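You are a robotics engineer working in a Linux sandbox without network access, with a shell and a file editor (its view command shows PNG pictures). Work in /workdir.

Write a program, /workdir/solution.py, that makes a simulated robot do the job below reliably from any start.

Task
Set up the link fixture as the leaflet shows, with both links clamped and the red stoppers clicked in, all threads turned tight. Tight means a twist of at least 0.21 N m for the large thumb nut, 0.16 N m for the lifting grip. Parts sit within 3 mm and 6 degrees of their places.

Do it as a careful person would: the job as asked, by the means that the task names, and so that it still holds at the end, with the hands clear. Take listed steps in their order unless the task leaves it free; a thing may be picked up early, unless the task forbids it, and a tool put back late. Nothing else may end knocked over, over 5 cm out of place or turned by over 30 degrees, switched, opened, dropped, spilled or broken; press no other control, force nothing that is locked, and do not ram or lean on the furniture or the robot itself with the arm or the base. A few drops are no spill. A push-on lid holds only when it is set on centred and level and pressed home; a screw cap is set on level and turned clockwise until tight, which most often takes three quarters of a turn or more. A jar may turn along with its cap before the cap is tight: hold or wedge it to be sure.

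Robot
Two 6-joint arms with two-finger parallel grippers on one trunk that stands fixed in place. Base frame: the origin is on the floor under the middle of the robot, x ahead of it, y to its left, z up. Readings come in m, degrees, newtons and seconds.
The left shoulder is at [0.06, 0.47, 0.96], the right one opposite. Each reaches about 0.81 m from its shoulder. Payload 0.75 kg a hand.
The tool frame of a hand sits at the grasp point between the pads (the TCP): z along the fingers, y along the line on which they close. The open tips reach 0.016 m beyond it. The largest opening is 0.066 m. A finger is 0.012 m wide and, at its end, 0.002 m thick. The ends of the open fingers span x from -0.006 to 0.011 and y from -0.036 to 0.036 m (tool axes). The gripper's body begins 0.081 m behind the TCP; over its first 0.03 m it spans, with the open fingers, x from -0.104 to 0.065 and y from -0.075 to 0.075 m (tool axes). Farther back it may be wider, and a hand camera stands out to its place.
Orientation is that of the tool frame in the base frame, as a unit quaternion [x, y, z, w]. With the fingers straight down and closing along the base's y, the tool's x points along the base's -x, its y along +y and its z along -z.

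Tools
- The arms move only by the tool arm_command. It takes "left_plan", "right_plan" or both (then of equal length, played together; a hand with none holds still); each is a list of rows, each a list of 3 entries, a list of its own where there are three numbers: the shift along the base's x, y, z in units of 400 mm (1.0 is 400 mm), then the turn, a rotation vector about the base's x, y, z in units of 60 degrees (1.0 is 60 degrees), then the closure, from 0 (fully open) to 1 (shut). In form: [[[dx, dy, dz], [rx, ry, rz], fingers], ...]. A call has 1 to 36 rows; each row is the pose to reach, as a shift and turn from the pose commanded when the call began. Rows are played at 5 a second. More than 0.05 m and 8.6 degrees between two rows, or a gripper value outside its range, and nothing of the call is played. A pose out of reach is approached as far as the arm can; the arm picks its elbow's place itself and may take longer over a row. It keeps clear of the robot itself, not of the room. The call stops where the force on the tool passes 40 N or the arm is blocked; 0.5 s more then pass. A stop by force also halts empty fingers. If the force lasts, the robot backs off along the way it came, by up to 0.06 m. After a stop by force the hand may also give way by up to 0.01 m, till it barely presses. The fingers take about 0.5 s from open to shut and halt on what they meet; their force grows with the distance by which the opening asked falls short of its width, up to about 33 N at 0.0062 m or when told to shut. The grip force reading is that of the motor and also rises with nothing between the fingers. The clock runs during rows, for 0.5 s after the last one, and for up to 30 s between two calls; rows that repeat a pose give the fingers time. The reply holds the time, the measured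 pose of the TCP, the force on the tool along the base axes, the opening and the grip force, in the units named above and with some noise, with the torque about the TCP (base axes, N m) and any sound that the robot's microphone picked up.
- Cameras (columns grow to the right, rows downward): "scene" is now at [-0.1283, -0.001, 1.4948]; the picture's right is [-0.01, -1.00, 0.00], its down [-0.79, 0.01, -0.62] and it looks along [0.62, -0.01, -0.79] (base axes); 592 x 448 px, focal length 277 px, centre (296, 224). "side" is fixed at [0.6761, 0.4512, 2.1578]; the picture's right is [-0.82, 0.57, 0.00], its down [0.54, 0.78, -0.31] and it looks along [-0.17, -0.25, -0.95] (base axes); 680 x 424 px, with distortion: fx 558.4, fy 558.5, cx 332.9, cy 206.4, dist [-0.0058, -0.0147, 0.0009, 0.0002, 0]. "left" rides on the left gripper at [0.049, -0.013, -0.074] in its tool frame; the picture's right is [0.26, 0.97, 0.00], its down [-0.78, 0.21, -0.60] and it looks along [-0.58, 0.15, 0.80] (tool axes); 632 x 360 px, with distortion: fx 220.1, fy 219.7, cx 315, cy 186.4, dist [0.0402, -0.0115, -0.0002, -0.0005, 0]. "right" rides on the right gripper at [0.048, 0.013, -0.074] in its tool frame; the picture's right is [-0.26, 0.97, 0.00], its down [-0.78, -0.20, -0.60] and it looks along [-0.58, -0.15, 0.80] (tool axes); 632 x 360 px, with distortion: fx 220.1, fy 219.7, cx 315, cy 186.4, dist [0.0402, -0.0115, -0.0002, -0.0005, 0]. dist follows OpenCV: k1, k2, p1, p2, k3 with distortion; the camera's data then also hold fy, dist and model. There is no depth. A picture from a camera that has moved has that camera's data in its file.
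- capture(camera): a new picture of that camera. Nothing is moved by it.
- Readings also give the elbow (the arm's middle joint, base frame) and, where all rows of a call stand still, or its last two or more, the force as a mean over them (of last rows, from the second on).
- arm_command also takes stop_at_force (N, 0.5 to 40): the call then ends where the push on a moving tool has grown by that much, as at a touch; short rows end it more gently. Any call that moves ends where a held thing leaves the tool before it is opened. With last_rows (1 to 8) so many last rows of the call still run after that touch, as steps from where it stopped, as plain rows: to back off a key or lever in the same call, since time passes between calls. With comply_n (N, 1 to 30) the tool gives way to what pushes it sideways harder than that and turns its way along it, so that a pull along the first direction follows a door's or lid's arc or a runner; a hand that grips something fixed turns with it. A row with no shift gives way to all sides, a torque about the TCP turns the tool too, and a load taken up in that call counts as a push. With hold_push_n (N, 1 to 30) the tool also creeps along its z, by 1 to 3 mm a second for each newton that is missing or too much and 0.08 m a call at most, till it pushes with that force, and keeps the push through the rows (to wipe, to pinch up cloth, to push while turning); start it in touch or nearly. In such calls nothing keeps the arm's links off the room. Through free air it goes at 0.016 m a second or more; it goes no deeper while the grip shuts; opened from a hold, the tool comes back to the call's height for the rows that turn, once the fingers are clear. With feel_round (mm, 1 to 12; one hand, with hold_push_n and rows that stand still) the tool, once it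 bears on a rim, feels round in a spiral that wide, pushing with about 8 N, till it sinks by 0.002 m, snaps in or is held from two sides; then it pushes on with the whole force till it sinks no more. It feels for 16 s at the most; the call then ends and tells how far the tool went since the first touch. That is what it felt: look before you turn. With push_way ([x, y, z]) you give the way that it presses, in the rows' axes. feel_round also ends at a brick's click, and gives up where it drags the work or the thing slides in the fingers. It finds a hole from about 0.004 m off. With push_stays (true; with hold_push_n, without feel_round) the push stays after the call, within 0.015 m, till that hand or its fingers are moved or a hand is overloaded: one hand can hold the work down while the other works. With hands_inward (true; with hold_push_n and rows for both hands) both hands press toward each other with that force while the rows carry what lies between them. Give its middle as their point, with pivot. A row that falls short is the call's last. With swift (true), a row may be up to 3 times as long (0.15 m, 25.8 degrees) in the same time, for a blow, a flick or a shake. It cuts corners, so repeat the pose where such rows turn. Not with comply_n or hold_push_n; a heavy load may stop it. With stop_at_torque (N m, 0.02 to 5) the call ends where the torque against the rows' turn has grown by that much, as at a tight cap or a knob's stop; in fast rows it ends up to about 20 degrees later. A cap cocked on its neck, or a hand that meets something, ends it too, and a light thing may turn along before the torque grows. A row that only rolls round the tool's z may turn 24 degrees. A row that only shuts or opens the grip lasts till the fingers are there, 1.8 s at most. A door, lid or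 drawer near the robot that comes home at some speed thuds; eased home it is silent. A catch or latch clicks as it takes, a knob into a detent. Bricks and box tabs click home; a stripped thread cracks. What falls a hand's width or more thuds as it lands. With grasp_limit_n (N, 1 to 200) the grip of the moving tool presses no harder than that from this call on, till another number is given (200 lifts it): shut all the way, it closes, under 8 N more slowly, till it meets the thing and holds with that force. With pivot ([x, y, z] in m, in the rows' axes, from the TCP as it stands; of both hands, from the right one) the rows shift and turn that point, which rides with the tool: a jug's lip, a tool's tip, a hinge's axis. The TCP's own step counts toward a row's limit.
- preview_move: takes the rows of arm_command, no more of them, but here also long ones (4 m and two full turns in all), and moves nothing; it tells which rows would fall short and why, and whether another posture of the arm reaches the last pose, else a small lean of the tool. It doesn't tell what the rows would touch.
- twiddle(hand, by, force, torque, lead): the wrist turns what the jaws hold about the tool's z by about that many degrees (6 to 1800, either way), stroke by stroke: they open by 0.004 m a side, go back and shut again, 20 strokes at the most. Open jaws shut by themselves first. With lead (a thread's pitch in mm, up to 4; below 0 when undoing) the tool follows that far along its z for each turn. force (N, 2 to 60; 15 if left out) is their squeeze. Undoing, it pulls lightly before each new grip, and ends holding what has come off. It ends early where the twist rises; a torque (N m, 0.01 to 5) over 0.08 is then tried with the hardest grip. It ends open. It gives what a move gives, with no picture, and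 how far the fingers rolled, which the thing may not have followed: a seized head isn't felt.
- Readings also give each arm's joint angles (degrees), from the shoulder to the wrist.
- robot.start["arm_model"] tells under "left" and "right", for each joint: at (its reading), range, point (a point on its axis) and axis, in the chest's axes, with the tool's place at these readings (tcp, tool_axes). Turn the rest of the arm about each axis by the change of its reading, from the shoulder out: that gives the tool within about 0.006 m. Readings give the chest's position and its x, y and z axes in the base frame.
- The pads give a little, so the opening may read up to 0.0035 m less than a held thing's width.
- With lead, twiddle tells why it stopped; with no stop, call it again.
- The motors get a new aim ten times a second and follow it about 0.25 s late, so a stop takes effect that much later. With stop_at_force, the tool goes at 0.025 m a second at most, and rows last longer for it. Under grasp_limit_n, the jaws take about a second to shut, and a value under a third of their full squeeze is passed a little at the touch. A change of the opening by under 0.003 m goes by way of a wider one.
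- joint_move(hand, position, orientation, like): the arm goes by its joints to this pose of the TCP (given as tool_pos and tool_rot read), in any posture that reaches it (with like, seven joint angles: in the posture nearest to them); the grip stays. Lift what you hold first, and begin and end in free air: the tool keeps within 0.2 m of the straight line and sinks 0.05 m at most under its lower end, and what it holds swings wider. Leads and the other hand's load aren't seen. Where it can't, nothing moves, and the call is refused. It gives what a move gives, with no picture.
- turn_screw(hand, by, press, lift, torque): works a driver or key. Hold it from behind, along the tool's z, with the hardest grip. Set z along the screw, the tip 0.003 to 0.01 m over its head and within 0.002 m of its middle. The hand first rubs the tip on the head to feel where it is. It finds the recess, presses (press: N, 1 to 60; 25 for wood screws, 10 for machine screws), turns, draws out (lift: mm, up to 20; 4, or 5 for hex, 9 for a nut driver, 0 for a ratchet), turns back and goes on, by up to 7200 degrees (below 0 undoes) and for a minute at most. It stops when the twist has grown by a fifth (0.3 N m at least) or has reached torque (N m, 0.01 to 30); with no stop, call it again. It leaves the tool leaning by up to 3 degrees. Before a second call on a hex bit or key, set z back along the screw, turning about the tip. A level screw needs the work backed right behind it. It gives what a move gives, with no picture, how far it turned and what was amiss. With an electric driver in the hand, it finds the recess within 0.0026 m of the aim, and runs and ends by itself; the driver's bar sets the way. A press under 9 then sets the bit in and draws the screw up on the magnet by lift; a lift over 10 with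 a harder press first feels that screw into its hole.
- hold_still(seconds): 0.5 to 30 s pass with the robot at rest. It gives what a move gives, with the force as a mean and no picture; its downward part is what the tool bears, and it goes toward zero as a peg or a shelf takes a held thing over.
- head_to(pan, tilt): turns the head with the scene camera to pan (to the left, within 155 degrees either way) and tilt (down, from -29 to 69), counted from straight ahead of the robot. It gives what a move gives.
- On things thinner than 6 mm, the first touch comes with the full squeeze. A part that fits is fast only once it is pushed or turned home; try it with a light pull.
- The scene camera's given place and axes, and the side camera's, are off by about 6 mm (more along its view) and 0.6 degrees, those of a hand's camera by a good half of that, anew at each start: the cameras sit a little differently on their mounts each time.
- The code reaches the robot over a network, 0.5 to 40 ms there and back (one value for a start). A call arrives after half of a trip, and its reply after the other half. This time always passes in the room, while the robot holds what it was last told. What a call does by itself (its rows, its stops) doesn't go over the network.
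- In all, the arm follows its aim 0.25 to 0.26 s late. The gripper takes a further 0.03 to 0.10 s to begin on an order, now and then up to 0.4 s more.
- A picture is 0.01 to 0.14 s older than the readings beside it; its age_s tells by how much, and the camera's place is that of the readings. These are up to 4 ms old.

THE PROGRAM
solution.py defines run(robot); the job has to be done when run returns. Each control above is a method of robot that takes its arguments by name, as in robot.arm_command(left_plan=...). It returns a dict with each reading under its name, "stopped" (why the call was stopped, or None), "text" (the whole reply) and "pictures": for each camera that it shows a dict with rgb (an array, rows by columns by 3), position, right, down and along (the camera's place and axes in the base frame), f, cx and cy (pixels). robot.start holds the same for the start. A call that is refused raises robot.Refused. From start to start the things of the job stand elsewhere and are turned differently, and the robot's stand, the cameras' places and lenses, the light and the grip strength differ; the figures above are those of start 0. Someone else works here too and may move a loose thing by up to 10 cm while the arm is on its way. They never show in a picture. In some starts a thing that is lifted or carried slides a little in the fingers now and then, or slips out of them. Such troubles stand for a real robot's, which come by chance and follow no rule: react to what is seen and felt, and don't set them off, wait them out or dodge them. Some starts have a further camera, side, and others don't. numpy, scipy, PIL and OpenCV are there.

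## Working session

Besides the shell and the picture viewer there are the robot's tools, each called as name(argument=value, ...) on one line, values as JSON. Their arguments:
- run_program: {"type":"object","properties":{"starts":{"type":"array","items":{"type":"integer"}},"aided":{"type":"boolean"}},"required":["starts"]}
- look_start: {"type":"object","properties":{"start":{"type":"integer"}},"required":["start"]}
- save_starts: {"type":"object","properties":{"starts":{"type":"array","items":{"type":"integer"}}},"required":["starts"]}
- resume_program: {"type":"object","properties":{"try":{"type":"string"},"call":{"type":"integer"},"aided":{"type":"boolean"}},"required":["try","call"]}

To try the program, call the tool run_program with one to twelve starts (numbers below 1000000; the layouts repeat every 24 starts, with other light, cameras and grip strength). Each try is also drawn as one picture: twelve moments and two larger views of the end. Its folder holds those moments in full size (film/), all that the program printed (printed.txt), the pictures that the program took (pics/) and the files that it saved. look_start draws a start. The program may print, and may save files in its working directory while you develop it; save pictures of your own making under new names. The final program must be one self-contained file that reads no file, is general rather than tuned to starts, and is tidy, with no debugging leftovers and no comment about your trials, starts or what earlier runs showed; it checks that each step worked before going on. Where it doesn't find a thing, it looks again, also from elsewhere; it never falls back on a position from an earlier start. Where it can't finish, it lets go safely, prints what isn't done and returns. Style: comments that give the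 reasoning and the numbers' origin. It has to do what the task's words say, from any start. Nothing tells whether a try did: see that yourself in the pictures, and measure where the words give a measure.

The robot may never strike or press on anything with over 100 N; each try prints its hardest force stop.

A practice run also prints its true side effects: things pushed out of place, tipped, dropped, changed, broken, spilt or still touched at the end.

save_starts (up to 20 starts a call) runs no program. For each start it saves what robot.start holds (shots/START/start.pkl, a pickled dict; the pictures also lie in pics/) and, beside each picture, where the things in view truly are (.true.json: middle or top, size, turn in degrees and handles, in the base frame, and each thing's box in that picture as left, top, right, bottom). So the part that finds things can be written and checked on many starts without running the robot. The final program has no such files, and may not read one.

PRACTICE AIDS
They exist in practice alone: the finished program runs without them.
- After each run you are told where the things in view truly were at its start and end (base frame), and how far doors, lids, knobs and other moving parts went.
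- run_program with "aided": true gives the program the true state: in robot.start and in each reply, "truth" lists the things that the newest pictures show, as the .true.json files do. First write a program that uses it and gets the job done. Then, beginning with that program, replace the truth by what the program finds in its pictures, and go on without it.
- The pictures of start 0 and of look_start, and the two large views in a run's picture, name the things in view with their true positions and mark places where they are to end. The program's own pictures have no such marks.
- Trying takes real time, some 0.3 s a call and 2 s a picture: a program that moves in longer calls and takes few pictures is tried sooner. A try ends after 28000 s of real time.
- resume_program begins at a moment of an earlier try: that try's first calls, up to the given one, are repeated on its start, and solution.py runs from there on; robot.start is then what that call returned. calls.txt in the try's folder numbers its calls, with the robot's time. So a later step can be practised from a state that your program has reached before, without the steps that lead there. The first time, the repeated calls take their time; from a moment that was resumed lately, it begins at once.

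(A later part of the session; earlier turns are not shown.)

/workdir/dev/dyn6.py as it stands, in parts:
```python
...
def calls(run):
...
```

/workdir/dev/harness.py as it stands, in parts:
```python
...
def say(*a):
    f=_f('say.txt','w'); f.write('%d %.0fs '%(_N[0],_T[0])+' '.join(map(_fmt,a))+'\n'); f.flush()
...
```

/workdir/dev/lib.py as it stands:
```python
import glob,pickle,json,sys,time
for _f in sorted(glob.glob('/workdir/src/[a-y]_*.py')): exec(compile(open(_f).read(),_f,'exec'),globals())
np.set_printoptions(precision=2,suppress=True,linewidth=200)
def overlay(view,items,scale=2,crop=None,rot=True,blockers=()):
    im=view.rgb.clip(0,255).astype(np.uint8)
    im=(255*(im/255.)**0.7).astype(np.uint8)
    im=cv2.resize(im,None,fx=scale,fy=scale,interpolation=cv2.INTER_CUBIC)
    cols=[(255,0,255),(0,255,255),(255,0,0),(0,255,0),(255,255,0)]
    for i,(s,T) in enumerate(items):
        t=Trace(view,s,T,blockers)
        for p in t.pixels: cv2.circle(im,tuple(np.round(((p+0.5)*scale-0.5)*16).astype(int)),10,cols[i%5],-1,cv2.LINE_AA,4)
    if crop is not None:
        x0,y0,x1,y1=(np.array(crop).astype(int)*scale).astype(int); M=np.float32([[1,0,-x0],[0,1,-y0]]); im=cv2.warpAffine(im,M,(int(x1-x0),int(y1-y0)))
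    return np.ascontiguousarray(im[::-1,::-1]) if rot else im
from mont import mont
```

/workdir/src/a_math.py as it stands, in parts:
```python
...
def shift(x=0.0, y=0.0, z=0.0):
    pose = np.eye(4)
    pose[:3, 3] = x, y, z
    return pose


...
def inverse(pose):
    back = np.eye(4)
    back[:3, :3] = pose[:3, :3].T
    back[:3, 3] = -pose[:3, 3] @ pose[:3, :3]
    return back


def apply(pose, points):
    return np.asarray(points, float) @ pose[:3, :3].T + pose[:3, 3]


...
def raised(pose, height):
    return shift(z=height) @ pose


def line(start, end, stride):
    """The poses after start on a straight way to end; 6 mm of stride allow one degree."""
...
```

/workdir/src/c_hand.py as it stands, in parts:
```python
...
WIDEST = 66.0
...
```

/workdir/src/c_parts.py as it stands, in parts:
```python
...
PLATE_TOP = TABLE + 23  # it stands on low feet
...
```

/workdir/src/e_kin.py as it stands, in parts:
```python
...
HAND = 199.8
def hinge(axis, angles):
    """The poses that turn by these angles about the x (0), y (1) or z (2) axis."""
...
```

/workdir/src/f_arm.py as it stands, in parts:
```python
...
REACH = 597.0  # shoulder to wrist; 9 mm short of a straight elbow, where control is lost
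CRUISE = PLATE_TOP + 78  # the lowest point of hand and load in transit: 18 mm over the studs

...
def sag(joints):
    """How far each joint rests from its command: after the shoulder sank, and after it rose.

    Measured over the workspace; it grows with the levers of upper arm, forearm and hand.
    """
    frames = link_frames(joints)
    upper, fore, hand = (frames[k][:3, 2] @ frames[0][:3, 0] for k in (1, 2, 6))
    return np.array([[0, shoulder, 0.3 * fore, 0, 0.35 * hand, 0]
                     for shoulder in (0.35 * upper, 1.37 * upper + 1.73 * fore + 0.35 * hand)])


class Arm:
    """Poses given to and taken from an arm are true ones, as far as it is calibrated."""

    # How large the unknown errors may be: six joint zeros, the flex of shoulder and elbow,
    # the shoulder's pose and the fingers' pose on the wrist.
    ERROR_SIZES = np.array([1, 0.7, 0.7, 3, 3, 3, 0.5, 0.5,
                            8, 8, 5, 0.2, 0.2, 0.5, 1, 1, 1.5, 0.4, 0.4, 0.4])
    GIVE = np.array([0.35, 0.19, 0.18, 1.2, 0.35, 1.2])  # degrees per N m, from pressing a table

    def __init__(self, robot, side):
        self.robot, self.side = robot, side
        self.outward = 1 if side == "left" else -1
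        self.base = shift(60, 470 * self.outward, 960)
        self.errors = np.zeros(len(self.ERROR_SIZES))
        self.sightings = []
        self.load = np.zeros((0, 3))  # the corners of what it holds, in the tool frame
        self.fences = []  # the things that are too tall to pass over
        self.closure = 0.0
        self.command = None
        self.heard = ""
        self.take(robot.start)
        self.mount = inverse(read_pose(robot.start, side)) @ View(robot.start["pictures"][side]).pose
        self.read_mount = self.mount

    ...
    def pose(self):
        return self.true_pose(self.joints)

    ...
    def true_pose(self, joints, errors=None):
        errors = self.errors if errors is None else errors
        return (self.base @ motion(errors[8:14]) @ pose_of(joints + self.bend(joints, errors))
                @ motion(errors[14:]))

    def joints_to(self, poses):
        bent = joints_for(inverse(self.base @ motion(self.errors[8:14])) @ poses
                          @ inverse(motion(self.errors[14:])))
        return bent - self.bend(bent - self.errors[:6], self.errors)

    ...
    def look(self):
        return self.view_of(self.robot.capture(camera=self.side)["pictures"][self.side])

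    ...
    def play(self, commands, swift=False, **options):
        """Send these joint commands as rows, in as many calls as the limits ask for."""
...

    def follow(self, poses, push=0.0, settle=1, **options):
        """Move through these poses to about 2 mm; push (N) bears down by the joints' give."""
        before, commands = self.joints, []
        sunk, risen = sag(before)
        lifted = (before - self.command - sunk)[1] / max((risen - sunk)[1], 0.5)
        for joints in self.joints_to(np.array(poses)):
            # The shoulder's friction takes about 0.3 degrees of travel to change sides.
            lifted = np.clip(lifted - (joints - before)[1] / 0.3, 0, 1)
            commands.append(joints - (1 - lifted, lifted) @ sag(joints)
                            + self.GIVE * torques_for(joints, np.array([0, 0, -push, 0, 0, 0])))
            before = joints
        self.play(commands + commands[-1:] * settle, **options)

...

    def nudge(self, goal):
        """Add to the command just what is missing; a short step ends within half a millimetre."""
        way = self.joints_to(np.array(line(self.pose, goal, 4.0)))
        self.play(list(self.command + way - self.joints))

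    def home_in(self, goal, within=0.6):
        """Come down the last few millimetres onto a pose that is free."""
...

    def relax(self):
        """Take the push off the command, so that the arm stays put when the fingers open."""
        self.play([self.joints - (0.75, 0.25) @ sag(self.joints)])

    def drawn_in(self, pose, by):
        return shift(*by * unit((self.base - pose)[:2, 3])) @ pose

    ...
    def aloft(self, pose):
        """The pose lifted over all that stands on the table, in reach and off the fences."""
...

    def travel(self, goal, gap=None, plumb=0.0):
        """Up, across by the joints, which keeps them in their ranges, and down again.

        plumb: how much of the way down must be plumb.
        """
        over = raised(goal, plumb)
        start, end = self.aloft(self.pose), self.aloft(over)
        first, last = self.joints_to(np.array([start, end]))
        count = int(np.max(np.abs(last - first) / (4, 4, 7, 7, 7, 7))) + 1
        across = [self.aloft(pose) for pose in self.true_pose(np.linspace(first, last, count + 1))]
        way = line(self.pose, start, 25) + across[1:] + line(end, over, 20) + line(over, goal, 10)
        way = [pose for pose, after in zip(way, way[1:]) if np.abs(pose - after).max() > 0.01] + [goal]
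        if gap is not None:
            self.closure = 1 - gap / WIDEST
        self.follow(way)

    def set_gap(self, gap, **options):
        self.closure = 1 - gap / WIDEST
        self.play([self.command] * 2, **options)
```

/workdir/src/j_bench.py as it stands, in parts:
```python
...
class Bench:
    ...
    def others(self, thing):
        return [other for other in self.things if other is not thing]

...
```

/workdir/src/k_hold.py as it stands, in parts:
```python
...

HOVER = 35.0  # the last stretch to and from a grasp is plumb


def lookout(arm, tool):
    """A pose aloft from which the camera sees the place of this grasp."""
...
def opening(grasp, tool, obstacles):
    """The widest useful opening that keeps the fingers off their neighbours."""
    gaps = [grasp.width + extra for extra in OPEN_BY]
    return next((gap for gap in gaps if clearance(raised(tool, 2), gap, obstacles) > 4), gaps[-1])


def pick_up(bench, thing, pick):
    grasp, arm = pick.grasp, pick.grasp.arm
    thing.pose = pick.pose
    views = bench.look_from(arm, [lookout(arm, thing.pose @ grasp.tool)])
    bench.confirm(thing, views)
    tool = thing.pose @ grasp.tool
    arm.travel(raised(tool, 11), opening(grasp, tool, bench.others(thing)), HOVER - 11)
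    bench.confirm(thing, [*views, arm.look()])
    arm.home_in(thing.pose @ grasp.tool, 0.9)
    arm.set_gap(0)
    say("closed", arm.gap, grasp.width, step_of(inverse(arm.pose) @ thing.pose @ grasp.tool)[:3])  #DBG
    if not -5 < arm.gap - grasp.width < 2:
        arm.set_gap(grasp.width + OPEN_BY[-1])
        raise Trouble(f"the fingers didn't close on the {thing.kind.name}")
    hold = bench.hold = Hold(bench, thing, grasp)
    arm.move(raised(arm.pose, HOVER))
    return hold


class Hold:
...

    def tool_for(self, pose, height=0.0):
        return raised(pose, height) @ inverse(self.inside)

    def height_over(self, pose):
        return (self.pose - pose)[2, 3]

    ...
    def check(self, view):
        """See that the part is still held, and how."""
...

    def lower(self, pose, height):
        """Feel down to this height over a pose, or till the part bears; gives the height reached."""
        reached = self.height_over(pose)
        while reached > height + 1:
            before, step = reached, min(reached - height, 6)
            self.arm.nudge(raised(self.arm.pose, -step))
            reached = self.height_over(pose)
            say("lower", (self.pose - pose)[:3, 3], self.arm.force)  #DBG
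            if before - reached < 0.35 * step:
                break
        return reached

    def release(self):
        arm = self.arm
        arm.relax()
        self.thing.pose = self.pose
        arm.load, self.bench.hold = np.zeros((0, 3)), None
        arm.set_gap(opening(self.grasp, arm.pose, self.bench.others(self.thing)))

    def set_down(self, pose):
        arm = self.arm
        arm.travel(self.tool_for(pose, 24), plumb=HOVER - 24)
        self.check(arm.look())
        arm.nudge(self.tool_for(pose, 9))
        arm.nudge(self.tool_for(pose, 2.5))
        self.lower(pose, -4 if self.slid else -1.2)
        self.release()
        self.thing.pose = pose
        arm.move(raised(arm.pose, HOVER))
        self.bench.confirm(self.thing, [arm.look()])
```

run_program(starts=[1,2,4,5,7,14])

```text
start 1: the program ran to its end; ended at 396 s after 242 calls; force stops 0; side effects: none; picture: runs/011_start1/film.png
truly, at the start (base frame, m): locating pin middle [0.382, 0.158, 0.758], turned 16.0 degrees; locating pin middle [0.692, 0.252, 0.758], turned -2.0 degrees; locating pin middle [0.602, 0.22, 0.758], turned -6.0 degrees; locating pin middle [0.774, 0.308, 0.758], turned 88.0 degrees; heel post middle [0.348, 0.227, 0.766], turned 156.0 degrees; heel post middle [0.363, 0.082, 0.766], turned 85.0 degrees; datum ball pin middle [0.677, 0.213, 0.765], turned 3.0 degrees; setting block middle [0.376, -0.192, 0.752], turned -167.0 degrees; milled link middle [0.405, -0.034, 0.748], turned -61.0 degrees; fixture strap middle [0.683, -0.218, 0.746], turned -37.0 degrees; thick washer middle [0.511, -0.221, 0.758], turned -77.0 degrees; milled link middle [0.51, 0.425, 0.748], turned 23.0 degrees; fixture strap middle [0.751, -0.399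, 0.746], turned -166.0 degrees; thick washer middle [0.524, -0.275, 0.758], turned -77.0 degrees; chip stopper middle [0.647, 0.404, 0.749], turned -134.0 degrees; chip stopper middle [0.371, 0.317, 0.749], turned -178.0 degrees
truly, at the end (base frame, m): locating pin middle [0.382, 0.158, 0.758], turned 16.0 degrees; locating pin middle [0.692, 0.252, 0.758], turned -2.0 degrees; locating pin middle [0.602, 0.22, 0.758], turned -6.0 degrees; locating pin middle [0.774, 0.308, 0.758], turned 88.0 degrees; heel post middle [0.348, 0.227, 0.766], turned 156.0 degrees; heel post middle [0.363, 0.082, 0.766], turned 85.0 degrees; datum ball pin middle [0.677, 0.213, 0.765], turned 3.0 degrees; setting block middle [0.376, -0.192, 0.752], turned -167.0 degrees; milled link middle [0.405, -0.034, 0.748], turned -61.0 degrees; fixture strap middle [0.683, -0.218, 0.746], turned -37.0 degrees; thick washer middle [0.511, -0.221, 0.758], turned -77.0 degrees; milled link middle [0.51, 0.425, 0.748], turned 23.0 degrees; fixture strap middle [0.751, -0.399, 0.746], turned -166.0 degrees; thick washer middle [0.524, -0.275, 0.758], turned -77.0 degrees; chip stopper middle [0.647, 0.404, 0.749], turned -134.0 degrees; chip stopper middle [0.371, 0.317, 0.749], turned -178.0 degrees

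start 2: the program ran to its end; ended at 582 s after 357 calls; force stops 0; side effects: none; picture: runs/011_start2/film.png
truly, at the start (base frame, m): locating pin middle [0.647, 0.205, 0.758], turned -14.0 degrees; locating pin middle [0.41, 0.452, 0.758], turned 5.0 degrees; locating pin middle [0.474, 0.256, 0.758], turned 96.0 degrees; locating pin middle [0.38, 0.136, 0.758], turned -60.0 degrees; heel post middle [0.651, 0.325, 0.766], turned 3.0 degrees; heel post middle [0.393, 0.238, 0.766], turned 81.0 degrees; datum ball pin middle [0.388, 0.372, 0.765], turned -165.0 degrees; setting block middle [0.332, 0.069, 0.752], turned 151.0 degrees; milled link middle [0.369, 0.302, 0.748], turned -2.0 degrees; fixture strap middle [0.61, -0.153, 0.746], turned 52.0 degrees; thick washer middle [0.449, -0.177, 0.758], turned -87.0 degrees; milled link middle [0.323, 0.439, 0.748], turned 99.0 degrees; fixture strap middle [0.369, -0.11, 0.746], turned 171.0 degrees; thick washer middle [0.451, -0.233, 0.758], turned -87.0 degrees; chip stopper middle [0.612, 0.143, 0.749], turned 116.0 degrees; large thumb nut middle [0.316, -0.204, 0.748], turned 174.0 degrees
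truly, at the end (base frame, m): locating pin middle [0.647, 0.205, 0.758], turned -14.0 degrees; locating pin middle [0.41, 0.452, 0.758], turned 5.0 degrees; locating pin middle [0.474, 0.256, 0.758], turned 96.0 degrees; locating pin middle [0.38, 0.136, 0.758], turned -60.0 degrees; heel post middle [0.651, 0.325, 0.766], turned 3.0 degrees; heel post middle [0.393, 0.238, 0.766], turned 81.0 degrees; datum ball pin middle [0.388, 0.372, 0.765], turned -165.0 degrees; setting block middle [0.332, 0.069, 0.752], turned 151.0 degrees; milled link middle [0.369, 0.302, 0.748], turned -2.0 degrees; fixture strap middle [0.61, -0.153, 0.746], turned 52.0 degrees; thick washer middle [0.449, -0.177, 0.758], turned -87.0 degrees; milled link middle [0.323, 0.439, 0.748], turned 99.0 degrees; fixture strap middle [0.369, -0.11, 0.746], turned 171.0 degrees; thick washer middle [0.451, -0.233, 0.758], turned -87.0 degrees; chip stopper middle [0.612, 0.143, 0.749], turned 116.0 degrees; large thumb nut middle [0.316, -0.204, 0.748], turned 174.0 degrees

start 4: the program ran to its end; ended at 402 s after 326 calls; force stops 0; side effects: fx heel1 is still touched; fx heel1 does not stay where it was left; picture: runs/011_start4/film.png
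truly, at the start (base frame, m): locating pin middle [0.354, 0.353, 0.758], turned 132.0 degrees; locating pin middle [0.347, 0.122, 0.758], turned 90.0 degrees; locating pin middle [0.622, 0.037, 0.758], turned -5.0 degrees; locating pin middle [0.36, 0.399, 0.758], turned -90.0 degrees; heel post middle [0.303, 0.168, 0.766], turned 3.0 degrees; heel post middle [0.352, 0.186, 0.766], turned -30.0 degrees; datum ball pin middle [0.624, 0.159, 0.765], turned -20.0 degrees; setting block middle [0.316, -0.228, 0.752], turned -121.0 degrees; milled link middle [0.384, 0.297, 0.748], turned 165.0 degrees; fixture strap middle [0.531, -0.252, 0.746], turned 49.0 degrees; thick washer middle [0.445, -0.207, 0.758], turned -90.0 degrees; milled link middle [0.5, 0.467, 0.748], turned 50.0 degrees; fixture strap middle [0.721, -0.284, 0.746], turned -169.0 degrees; thick washer middle [0.445, -0.263, 0.758], turned -90.0 degrees; chip stopper middle [0.626, 0.33, 0.749], turned -94.0 degrees; chip stopper middle [0.657, 0.395, 0.749], turned -63.0 degrees
truly, at the end (base frame, m): locating pin middle [0.457, 0.045, 0.767], turned 104.0 degrees; locating pin middle [0.457, -0.005, 0.767], turned 88.0 degrees; locating pin middle [0.457, -0.059, 0.767], turned -14.0 degrees; locating pin middle [0.457, 0.099, 0.767], turned -128.0 degrees; heel post middle [0.538, -0.032, 0.775], turned -53.0 degrees; heel post middle [0.535, 0.073, 0.802], turned 1.0 degrees; datum ball pin middle [0.624, 0.159, 0.765], turned -20.0 degrees; setting block middle [0.316, -0.228, 0.752], turned -121.0 degrees; milled link middle [0.384, 0.297, 0.748], turned 165.0 degrees; fixture strap middle [0.531, -0.252, 0.746], turned 49.0 degrees; thick washer middle [0.445, -0.207, 0.758], turned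 -90.0 degrees; milled link middle [0.5, 0.467, 0.748], turned 50.0 degrees; fixture strap middle [0.721, -0.284, 0.746], turned -169.0 degrees; thick washer middle [0.445, -0.263, 0.758], turned -90.0 degrees; chip stopper middle [0.626, 0.33, 0.749], turned -94.0 degrees; chip stopper middle [0.657, 0.395, 0.749], turned -63.0 degrees

start 5: the program ran to its end; ended at 357 s after 295 calls; force stops 0; side effects: fx pin0 is still touched; picture: runs/011_start5/film.png
truly, at the start (base frame, m): locating pin middle [0.464, 0.408, 0.758], turned 62.0 degrees; locating pin middle [0.428, 0.211, 0.758], turned -8.0 degrees; locating pin middle [0.438, 0.078, 0.758], turned 91.0 degrees; locating pin middle [0.639, 0.195, 0.758], turned 114.0 degrees; heel post middle [0.462, 0.341, 0.766], turned 128.0 degrees; heel post middle [0.493, 0.503, 0.766], turned 47.0 degrees; datum ball pin middle [0.429, 0.118, 0.765], turned -179.0 degrees; setting block middle [0.502, -0.339, 0.752], turned -59.0 degrees; milled link middle [0.37, -0.032, 0.748], turned 11.0 degrees; fixture strap middle [0.557, -0.451, 0.746], turned 103.0 degrees; thick washer middle [0.533, -0.205, 0.758], turned -85.0 degrees; milled link middle [0.373, 0.209, 0.748], turned -107.0 degrees; fixture strap middle [0.393, -0.28, 0.746], turned -132.0 degrees; thick washer middle [0.537, -0.261, 0.758], turned -85.0 degrees; chip stopper middle [0.49, 0.204, 0.749], turned 107.0 degrees; chip stopper middle [0.432, 0.16, 0.749], turned -142.0 degrees
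truly, at the end (base frame, m): locating pin middle [0.507, 0.098, 0.797], turned 36.0 degrees; locating pin middle [0.507, -0.059, 0.767], turned 10.0 degrees; locating pin middle [0.507, 0.045, 0.767], turned 97.0 degrees; locating pin middle [0.623, 0.206, 0.749], turned -93.0 degrees; heel post middle [0.462, 0.341, 0.766], turned 128.0 degrees; heel post middle [0.493, 0.503, 0.766], turned 47.0 degrees; datum ball pin middle [0.429, 0.118, 0.765], turned -179.0 degrees; setting block middle [0.502, -0.339, 0.752], turned -59.0 degrees; milled link middle [0.37, -0.032, 0.748], turned 11.0 degrees; fixture strap middle [0.557, -0.451, 0.746], turned 103.0 degrees; thick washer middle [0.533, -0.205, 0.758], turned -85.0 degrees; milled link middle [0.373, 0.209, 0.748], turned -107.0 degrees; fixture strap middle [0.393, -0.28, 0.746], turned -132.0 degrees; thick washer middle [0.537, -0.261, 0.758], turned -85.0 degrees; chip stopper middle [0.49, 0.204, 0.749], turned 107.0 degrees; chip stopper middle [0.432, 0.16, 0.749], turned -142.0 degrees

start 7: the program ran to its end; ended at 381 s after 310 calls; force stops 0; side effects: fx heel1 is still touched; fx heel1 does not stay where it was left; picture: runs/011_start7/film.png
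truly, at the start (base frame, m): locating pin middle [0.683, 0.227, 0.758], turned -156.0 degrees; locating pin middle [0.755, 0.282, 0.758], turned -16.0 degrees; locating pin middle [0.586, 0.524, 0.758], turned -60.0 degrees; locating pin middle [0.669, 0.445, 0.758], turned -77.0 degrees; heel post middle [0.41, 0.247, 0.766], turned 156.0 degrees; heel post middle [0.371, 0.036, 0.766], turned -48.0 degrees; datum ball pin middle [0.386, 0.299, 0.765], turned -65.0 degrees; setting block middle [0.432, -0.097, 0.752], turned 98.0 degrees; milled link middle [0.441, 0.403, 0.748], turned -50.0 degrees; fixture strap middle [0.623, -0.061, 0.746], turned -84.0 degrees; thick washer middle [0.522, -0.075, 0.758], turned -98.0 degrees; milled link middle [0.426, 0.551, 0.748], turned -86.0 degrees; fixture strap middle [0.721, -0.284, 0.746], turned 169.0 degrees; thick washer middle [0.514, -0.13, 0.758], turned -98.0 degrees; chip stopper middle [0.377, 0.457, 0.749], turned 89.0 degrees; chip stopper middle [0.438, 0.2, 0.749], turned 28.0 degrees
truly, at the end (base frame, m): locating pin middle [0.501, 0.044, 0.767], turned -175.0 degrees; locating pin middle [0.755, 0.282, 0.758], turned -16.0 degrees; locating pin middle [0.502, 0.098, 0.767], turned -105.0 degrees; locating pin middle [0.503, 0.148, 0.767], turned -120.0 degrees; heel post middle [0.41, 0.247, 0.766], turned 156.0 degrees; heel post middle [0.581, 0.068, 0.801], turned -2.0 degrees; datum ball pin middle [0.386, 0.299, 0.765], turned -65.0 degrees; setting block middle [0.432, -0.097, 0.752], turned 98.0 degrees; milled link middle [0.441, 0.403, 0.748], turned -50.0 degrees; fixture strap middle [0.623, -0.061, 0.746], turned -84.0 degrees; thick washer middle [0.522, -0.075, 0.758], turned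 -98.0 degrees; milled link middle [0.426, 0.551, 0.748], turned -86.0 degrees; fixture strap middle [0.721, -0.284, 0.746], turned 169.0 degrees; thick washer middle [0.514, -0.13, 0.758], turned -98.0 degrees; chip stopper middle [0.377, 0.457, 0.749], turned 89.0 degrees; chip stopper middle [0.438, 0.2, 0.749], turned 28.0 degrees

start 14: the program ran to its end; ended at 237 s after 157 calls; force stops 0; side effects: fx pin2 is still touched; picture: runs/011_start14/film.png
truly, at the start (base frame, m): locating pin middle [0.47, 0.432, 0.758], turned 120.0 degrees; locating pin middle [0.687, 0.113, 0.758], turned 13.0 degrees; locating pin middle [0.46, 0.299, 0.758], turned -170.0 degrees; locating pin middle [0.681, 0.071, 0.758], turned 16.0 degrees; heel post middle [0.63, 0.204, 0.766], turned 100.0 degrees; heel post middle [0.416, -0.011, 0.766], turned 51.0 degrees; datum ball pin middle [0.691, 0.197, 0.765], turned 102.0 degrees; setting block middle [0.517, -0.343, 0.752], turned 73.0 degrees; milled link middle [0.394, 0.425, 0.748], turned -152.0 degrees; fixture strap middle [0.374, 0.047, 0.746], turned 94.0 degrees; thick washer middle [0.471, -0.181, 0.758], turned -77.0 degrees; milled link middle [0.411, 0.23, 0.748], turned -48.0 degrees; fixture strap middle [0.585, -0.25, 0.746], turned 20.0 degrees; thick washer middle [0.484, -0.235, 0.758], turned -77.0 degrees; chip stopper middle [0.394, 0.35, 0.749], turned -6.0 degrees; chip stopper middle [0.589, 0.21, 0.749], turned 1.0 degrees
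truly, at the end (base frame, m): locating pin middle [0.47, 0.432, 0.758], turned 120.0 degrees; locating pin middle [0.687, 0.113, 0.758], turned 13.0 degrees; locating pin middle [0.224, 0.29, 0.763], turned 139.0 degrees; locating pin middle [0.681, 0.071, 0.758], turned 16.0 degrees; heel post middle [0.63, 0.204, 0.766], turned 100.0 degrees; heel post middle [0.416, -0.011, 0.766], turned 51.0 degrees; datum ball pin middle [0.691, 0.197, 0.765], turned 102.0 degrees; setting block middle [0.517, -0.343, 0.752], turned 73.0 degrees; milled link middle [0.394, 0.425, 0.748], turned -152.0 degrees; fixture strap middle [0.374, 0.047, 0.746], turned 94.0 degrees; thick washer middle [0.471, -0.181, 0.758], turned -77.0 degrees; milled link middle [0.411, 0.23, 0.748], turned -48.0 degrees; fixture strap middle [0.585, -0.25, 0.746], turned 20.0 degrees; thick washer middle [0.484, -0.235, 0.758], turned -77.0 degrees; chip stopper middle [0.394, 0.35, 0.749], turned -6.0 degrees; chip stopper middle [0.589, 0.21, 0.749], turned 1.0 degrees
```

```bash
cd /workdir/runs; grep -h "end wall" 011_*/say.txt; grep -E "==|TROUBLE|TEXT|stroke|sweeps|lower|stirred|survey|thread" 011_start1/say.txt | cut -d' ' -f1,3- | cut -c1-150 | awk '$2!="thread"||(++n%2==1)' | head -42
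```

```text
242 396s end wall 590.50
157 237s end wall 373.79
357 582s end wall 786.27
326 402s end wall 643.22
295 357s end wall 576.97
310 381s end wall 583.27
69 survey 20 [10, 10] [548.2 14.1 763.0]
69 == lifting grip at x 0, y -127 mm on the plate 2.50 [('right', 15)] [642.9 -331.3 765.7]
73 TROUBLE the lifting grip isn't where it should be
77 == lifting grip at x 0, y 127 mm on the plate 5.32 [('right', 20), ('left', 15)] [520.6 -464.3 766.0]
92 lower [1.5 1.4 .34] [-1.4 -1.3 .10]
93 lower [1.8 1.4 -.56] [2.1 1.1 2.7]
97 == lifting grip at x 0, y 127 mm on the plate 2.50 [('left', 15)] [422.4 66.6 764.0]
116 lower [.38 -.02 7.1] [-3.7 1.9 .50]
117 lower [.88 -.44 4.5] [-7.3 3.3 5.9]
118 lower [1.1 -.58 4.3] [-11.1 7.0 12.5]
119 stirred [1.4 -.76 4.2] [-12.6 7.3 10.4]
123 thread 0.64 [.45 -.25 4.4 .06 .40 .14]
123 sweeps [21, 21, 20, 19, 19, 19, 18, 7, 7, 6]
131 stroke 0 28.50 -199.99 [-4.3 -3.1 -.56] [-3.8 -1.1 -11.7] [-.03 .02 .06]
136 thread 0.31 [-.38 .09 3.9 -.95 -4.8 -.06]
141 stroke 1 27.90 -199.72 [.31 -2.7 3.1] [8.0 -6.1 2.1] [-.02 .00 .03]
151 stroke 2 28.40 -200.00 [-.59 -2.4 2.0] [1.9 -2.8 -2.9] [-.20 -.26 -.01]
156 thread 0.62 [.04 .08 2.1 -.57 .07 .06]
161 stroke 3 28.50 -199.85 [1.9 -2.4 3.8] [5.9 -4.9 .40] [-.13 -.13 -.02]
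171 stroke 4 27.90 -199.99 [-.92 -1.3 1.8] [6.6 -5.8 1.5] [.21 .29 .04]
176 thread 0.61 [-.05 .14 .65 -.68 .05 -.08]
181 stroke 5 28.40 -199.99 [.21 -1.6 3.6] [2.7 -2.3 .50] [.04 -.04 .04]
191 stroke 6 28.50 -199.63 [-2.3 -.77 -.80] [2.6 -3.2 -.30] [-.24 -.22 .08]
196 thread 0.31 [-.19 .21 -.09 -.83 -4.4 -.02]
200 TEXT stopped in row 8 (left hand): the torque grew by the amount asked; the commanded pose is now the measured one ['stopped in row 8 (left hand):
200 stroke 7 28.10 -35.79 [.56 1.7 3.3] [1.2 -.60 5.9] [.02 .05 -.27]
208 TEXT stopped in row 6 (left hand): the torque grew by the amount asked; the commanded pose is now the measured one ['stopped in row 6 (left hand):
208 stroke 8 28.20 -21.28 [-1.1 -1.1 8.4] [4.5 -2.9 6.8] [.08 .11 -.13]
212 thread 0.50 [.01 -.21 -1.4 -1.1 .13 -.07]
216 TEXT stopped in row 25 (left hand): the held thing left the tool; the commanded pose is now the measured one ['stopped in row 25 (left hand): the 
216 stroke 9 0.10 -120.46 [3.6 -.90 14.9] [5.1 -3.0 .10] [.03 .07 -.01]
224 TEXT stopped in row 5 (left hand): the held thing left the tool; the commanded pose is now the measured one ['stopped in row 5 (left hand): the he
224 stroke 10 0.10 -12.76 [4.2 1.6 13.1] [5.3 -3.7 7.7] [.04 .14 -.07]
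228 thread 0.51 [-.02 -.19 -1.0 -.89 .17 -.17]
233 stroke 11 0.00 -198.95 [6.8 -2.4 27.0] [2.8 -2.1 .50] [.04 .07 .00]
238 TROUBLE a pose was out of reach
```

```bash
cd /workdir/runs; grep -E "==|TROUBLE|TEXT|stroke|sweeps|stirred" 011_start2/say.txt | cut -d' ' -f1,3- | sed -E 's/; the commanded.*heard/ heard/; s/; the commanded.*//; s/stopped in //' | cut -c1-110 | grep -vE "stroke [1-5] " ; for s in 4 5 7 14; do echo "-- $s"; grep -E "TROUBLE|SLID|survey|stirred" 011_start$s/say.txt | cut -d' ' -f1,3- | cut -c1-90|head -7; done
```

```text
69 == lifting grip at x 0, y -127 mm on the plate 2.50 [('right', 15)] [291.0 -62.4 765.6]
90 stirred [2.8 2.8 9.9] [-3.7 -3.2 4.2]
94 sweeps [0, 0, 11, 13, 15, 15, 15, 15, 6, 6]
101 stroke 0 0.00 220.02 [-2.0 -3.4 -7.5] [-6.2 -7.4 .90] [.09 -.04 .04]
149 stroke 6 0.20 220.03 [-1.7 -2.5 -7.5] [-6.0 -8.0 .30] [.11 -.06 .05]
157 stroke 7 0.10 220.06 [-2.1 -3.5 -7.4] [-6.8 -6.9 .00] [.08 -.05 .05]
165 stroke 8 0.00 220.15 [-1.9 -3.1 -6.7] [-5.9 -7.6 .30] [.09 -.07 .00]
173 stroke 9 0.00 220.10 [-2.4 -2.3 -7.3] [-7.0 -6.6 .30] [.13 -.06 .04]
181 stroke 10 0.00 220.02 [-1.6 -2.8 -7.1] [-6.8 -6.6 -.10] [.10 -.05 .08]
189 stroke 11 0.10 219.91 [-1.9 -2.6 -7.8] [-5.5 -7.1 .00] [.09 -.01 .04]
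194 == lifting grip at x 0, y 127 mm on the plate 5.00 [('right', 15), ('left', 15)] [539.6 -237.7 765.5]
214 == lifting grip at x 0, y 127 mm on the plate 2.50 [('left', 15)] [313.8 -9.4 763.6]
236 stirred [1.2 -.45 3.6] [-8.9 5.6 16.4]
240 sweeps [21, 21, 21, 21, 21, 21, 9, 8, 8, 8]
248 stroke 0 28.60 -199.57 [-2.2 1.1 -3.3] [2.6 -2.0 -.60] [.07 .18 .04]
308 stroke 6 28.50 -199.42 [-.14 1.3 2.9] [1.8 -.20 1.4] [.22 .36 .03]
317 TEXT row 9 (left hand): the torque grew by the amount asked
317 stroke 7 27.80 -37.13 [.27 -.09 3.9] [1.3 -.90 7.2] [.15 .21 -.21]
325 TEXT row 12 (left hand): the held thing left the tool
325 stroke 8 0.00 -54.11 [-9.8 -5.6 6.4] [-1.6 .80 3.4] [-.02 -.08 -.04]
333 TEXT row 19 (left hand): the held thing left the tool
333 stroke 9 0.00 -85.04 [-3.7 3.8 6.5] [-2.7 2.9 2.1] [.00 -.10 .02]
342 stroke 10 0.00 -199.71 [4.5 -2.5 16.2] [-.60 .10 -.30] [.00 -.03 .02]
352 stroke 11 0.00 -199.71 [4.6 -3.5 16.3] [-.40 1.0 -.30] [-.06 -.07 .01]
-- 4
69 survey 20 [9, 9] [497.9 17.2 763.0]
91 stirred [1.7 -.64 14.2] [-1.8 3.3 6.6]
103 stirred [-.51 .39 2.1] [3.1 -4.5 -.20]
179 stirred [4.3 -2.8 13.6] [-1.3 1.0 4.8]
192 stirred [-2.1 .82 6.2] [-.50 .50 -.30]
257 stirred [-.48 .69 7.2] [-1.0 .40 .00]
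270 stirred [2.6 4.2 13.1] [-1.3 1.3 -.10]
-- 5
69 survey 20 [10, 10] [550.1 10.1 763.0]
82 TROUBLE stopped in row 3 (left hand): the held thing left the tool; the commanded pose 
133 stirred [-2.0 -3.9 17.3] [.30 -.90 1.0]
146 stirred [.27 -2.5 15.7] [-.70 .40 1.0]
158 stirred [2.7 -2.1 12.4] [-3.8 3.7 1.8]
172 stirred [1.7 -5.1 12.2] [-4.1 4.3 5.7]
185 stirred [-.34 -1.7 12.4] [-4.5 5.9 4.6]
-- 7
69 survey 20 [12, 8] [548.1 118.4 763.0]
89 stirred [-.25 .13 13.6] [-1.2 2.2 4.7]
102 stirred [.63 -.30 7.0] [-1.0 .70 -.30]
139 stirred [.41 .46 5.3] [2.0 -.80 -.20]
152 stirred [.56 .50 7.5] [-.10 .90 1.0]
179 stirred [1.3 -.35 7.5] [.60 .60 -.30]
192 stirred [1.4 -.24 10.5] [3.2 -2.7 .60]
-- 14
69 survey 20 [10, 10] [565.6 24.2 763.0]
91 stirred [1.1 1.4 14.3] [-5.4 3.9 1.2]
105 stirred [3.2 -4.8 13.6] [-.90 .00 6.1]
118 stirred [.22 1.2 4.4] [7.1 -7.2 .30]
131 stirred [-1.8 -1.7 20.4] [-5.9 5.0 .80]
133 SLID 0.32 0.60
144 stirred [-166.1 175.0 4.4] [-1.5 1.3 .20]
```

```bash
cd /workdir/runs; awk '$1>=83 && $1<=104 && $3!="plate" && $3!="held"' 011_start4/say.txt | cut -d' ' -f1,3- | cut -c1-70; cd ../dev; export OMP_NUM_THREADS=1; python - <<'EOF'
from dyn6 import *
for run,a,b in (('011_start4',93,103),('011_start14',132,139)):
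  for d in calls(run):
    if a<=d['n']<=b: print(d['n'],len(d['c'])-1,'dc',(d['c'][-1]-d['c'][0])[[0,1,2,4]],'dq',(d['q']-d['q0'])[[0,1,2,4]],'e',(d['q']-d['c'][-1])[[0,1,2,4]])
print(d['q'])
EOF
```

```text
87 home [1.6 -1.3 .93]
88 home [2.3 .87 -.25]
89 home [2.1 .87 -.57]
90 lower [2.3 .41 14.3] [.80 .10 5.6]
91 stirred [1.7 -.64 14.2] [-1.8 3.3 6.6]
92 lower [2.2 -1.2 14.1] [-2.1 3.6 9.3]
100 home [.17 -1.9 2.4]
101 home [-.29 .45 -1.5]
102 lower [.11 -.60 11.7] [.50 -.90 2.1]
103 stirred [-.51 .39 2.1] [3.1 -4.5 -.20]
104 lower [-.51 .39 2.1] [2.4 -3.0 1.6]
94 4 dc [ 0.05 -5.6  -0.57  3.11] dq [ 0.01 -2.08  0.18  2.27] e [ 0.17  2.96  0.9  -0.52]
95 2 dc [-0.    3.32  0.31 -0.97] dq [-0.04  0.85 -0.13 -0.21] e [0.13 0.49 0.46 0.24]
97 2 dc [ 0.03  0.33  0.27 -1.29] dq [-0.03  0.41  0.06 -1.2 ] e [0.07 0.56 0.24 0.32]
99 2 dc [ 0.15  0.27  0.03 -0.12] dq [ 0.02  0.32 -0.06 -0.15] e [-0.06  0.61  0.15  0.3 ]
100 1 dc [ 0.13  0.22  0.17 -0.32] dq [ 0.1   0.16 -0.11 -0.3 ] e [-0.09  0.55 -0.13  0.32]
101 1 dc [ 0.03  0.07  0.28 -0.02] dq [0.03 0.2  0.27 0.04] e [-0.09  0.68 -0.15  0.38]
102 2 dc [-0.    0.56  0.12 -0.68] dq [-0.03  0.1   0.26 -0.77] e [-0.12  0.23 -0.01  0.29]
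103 18 dc [ 0. -0.  0.  0.] dq [-0.03  0.89  0.15 -0.74] e [-0.15  1.11  0.14 -0.45]
132 2 dc [ 0.    0.37  0.41 -0.78] dq [ 0.   -0.31  0.9  -1.06] e [-0.08  0.29  0.29  0.24]
134 7 dc [ -0.26   3.76 -17.97  18.99] dq [ -0.15   3.76 -12.06  15.88] e [ 0.03  0.28  6.2  -2.87]
135 4 dc [ 0.    3.52  0.   -0.73] dq [-0.01  0.86  0.4  -0.75] e [ 0.01 -2.37  6.6  -2.89]
137 5 dc [ 0.11 -2.98  6.44 -3.98] dq [ 0.1   0.05  0.66 -1.25] e [-0.    0.66  0.82 -0.17]
139 4 dc [ 0.02 -3.35  7.1  -3.78] dq [ 0.   -1.97  5.58 -3.24] e [-0.02  2.04 -0.7   0.37]
[-47.09   7.49 148.05   0.48  18.77   5.9 ]
```

```bash
cd /workdir && python - <<'EOF'
s=open('src/f_arm.py').read()
a=s.index('    return np.array([[0, shoulder'); b=s.index('class Arm')
s=s[:a]+'''    return np.array([[0, 0.87 * upper - 0.27, 0, 0, 0.25, 0],
                     [0, 1.37 * upper + 1.73 * fore + 0.35 * hand, 0.5 * fore, 0, -0.2, 0]])


'''+s[b:]
a=s.index('    def nudge'); b=s.index('    def relax')
s=s[:a]+'''    def over(self, pose, height):
        """The pose at this height on the way down to a pose.

        The way slants a little toward the shoulder: then the elbow only ever folds, and
        its friction, worth 3 mm, always lies on the same side.
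        """
        slant = 0.1 + (self.base[2, 3] - apply(pose, (0, 0, -HAND))[2]) / REACH
        return raised(self.drawn_in(pose, -max(slant, 0) * min(height, HOVER)), height)

    def descend(self, goal, stride=4.0, free=True):
        """Go on down. If the arm hangs free, what lasts of its last miss is taken off the aim."""
        waist = hinge(2, self.joints[0])[:3, :3]
        if free:
            self.trim -= (0.5, 1, 0.4) * np.clip((self.pose - self.aim)[:3, 3] @ waist, -4, 4)
        trim, trimmed = self.trim, shift(*waist @ self.trim)
        self.follow(line(trimmed @ self.aim, trimmed @ goal, stride), sinking=True)
        self.aim, self.trim = goal, trim
        say("miss", (self.pose - goal)[:3, 3] @ waist, trim, self.force[2])  #DBG

'''+s[b:]
s=s.replace("def follow(self, poses, push=0.0, settle=1, **options):","def follow(self, poses, push=0.0, sinking=False, **options):")
s=s.replace("lifted = np.clip(lifted - (joints - before)[1] / 0.3, 0, 1)","lifted = np.clip(lifted - (joints - before)[1] / 0.3, 0, not sinking)")
s=s.replace("        self.play(commands + commands[-1:] * settle, **options)","        self.aim, self.trim = poses[-1], np.zeros(3)\n        self.play(commands + commands[-1:], **options)")
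s=s.replace("        self.command = None\n","        self.command = self.aim = self.trim = None\n")
a=s.index('    def travel'); b=s.index('    def set_gap')
s=s[:a]+'''    def way_down(self, pose, height):
        top = self.over(pose, max(HOVER, height + 18))
        return [top, *line(top, self.over(pose, height), 8)]

    def travel(self, *ending, gap=None):
        """Up, across by the joints, which keeps them in their ranges, and down to these poses."""
        start, end = self.aloft(self.pose), self.aloft(ending[0])
        first, last = self.joints_to(np.array([start, end]))
        count = int(np.max(np.abs(last - first) / (4, 4, 7, 7, 7, 7))) + 1
        across = [self.aloft(pose) for pose in self.true_pose(np.linspace(first, last, count + 1))]
        way = line(self.pose, start, 25) + across + line(end, ending[0], 20) + list(ending)
        if gap is not None:
            self.closure = 1 - gap / WIDEST
        self.follow([pose for pose, after in zip(way, way[1:]) if not np.allclose(pose, after)]
                    + way[-1:])

'''+s[b:]
s=s.replace("CRUISE = PLATE_TOP","HOVER = 35.0  # how much of the way to and from a grasp is all but plumb\nCRUISE = PLATE_TOP")
open('src/f_arm.py','w').write(s)

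s=open('src/k_hold.py').read()
s=s.replace("HOVER = 35.0  # the last stretch to and from a grasp is plumb\n\n\n","")
s=s.replace("arm.travel(raised(tool, 11), opening(grasp, tool, bench.others(thing)), HOVER - 11)","arm.travel(*arm.way_down(tool, 10), gap=opening(grasp, tool, bench.others(thing)))")
s=s.replace("arm.home_in(thing.pose @ grasp.tool, 0.9)","arm.descend(thing.pose @ grasp.tool)")
a=s.index('    def tool_for'); b=s.index('    def height_over')
s=s[:a]+'''    def tool_for(self, pose, height=0.0):
        return self.arm.over(pose @ inverse(self.inside), height)

'''+s[b:]
a=s.index('    def lower'); b=s.index('    def release')
s=s[:a]+s[b:]
a=s.index('        arm.travel(self.tool_for(pose, 24)'); b=s.index('        self.release()')
s=s[:a]+'''        arm.travel(*arm.way_down(self.tool_for(pose), 20))
        self.check(arm.look())
        arm.descend(self.tool_for(pose, 6))
        arm.descend(self.tool_for(pose, -4.5 if self.slid else -2))
'''+s[b:]
open('src/k_hold.py','w').write(s)
EOF
cd dev; export OMP_NUM_THREADS=1; rm -f ../pics/a.png; grep -hE "held" ../runs/011_start14/say.txt | cut -d' ' -f1,4- | sed -n '1,2p;9,12p'; grep -h -B1 "TROUBLE" ../runs/011_start7/say.txt | cut -c1-110| head -2;  grep -h -B1 "TROUBLE" ../runs/011_start1/say.txt | cut -c1-110| head -1; python sn.py 50 2.5 011_start1:73 011_start14:78,120,133 011_start2:91
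```

```text
80 0.61 [-.20 -.01 -.09 -.32 .04 .01] 16.40
83 0.68 [-.18 .10 -.16 .12 .29 .02] 16.50
112 0.72 [.05 .00 -.00 -.01 -.21 .00] 16.50
120 0.59 [.24 .03 -.20 -.04 -4.6 -.00] 16.50
123 0.70 [.11 -.02 -.00 .11 -1.2 -.00] 16.50
125 0.67 [-.00 .01 .04 -.16 -.23 .01] 16.50
216 274s refit 0.58 0.59 [-.37 .09 .59 -.49 -.16 -3.8]
219 277s TROUBLE a pose was out of reach
73 123s refit 0.32 0.03 [.08 .01 -.15 -.02 .10 .19]
```

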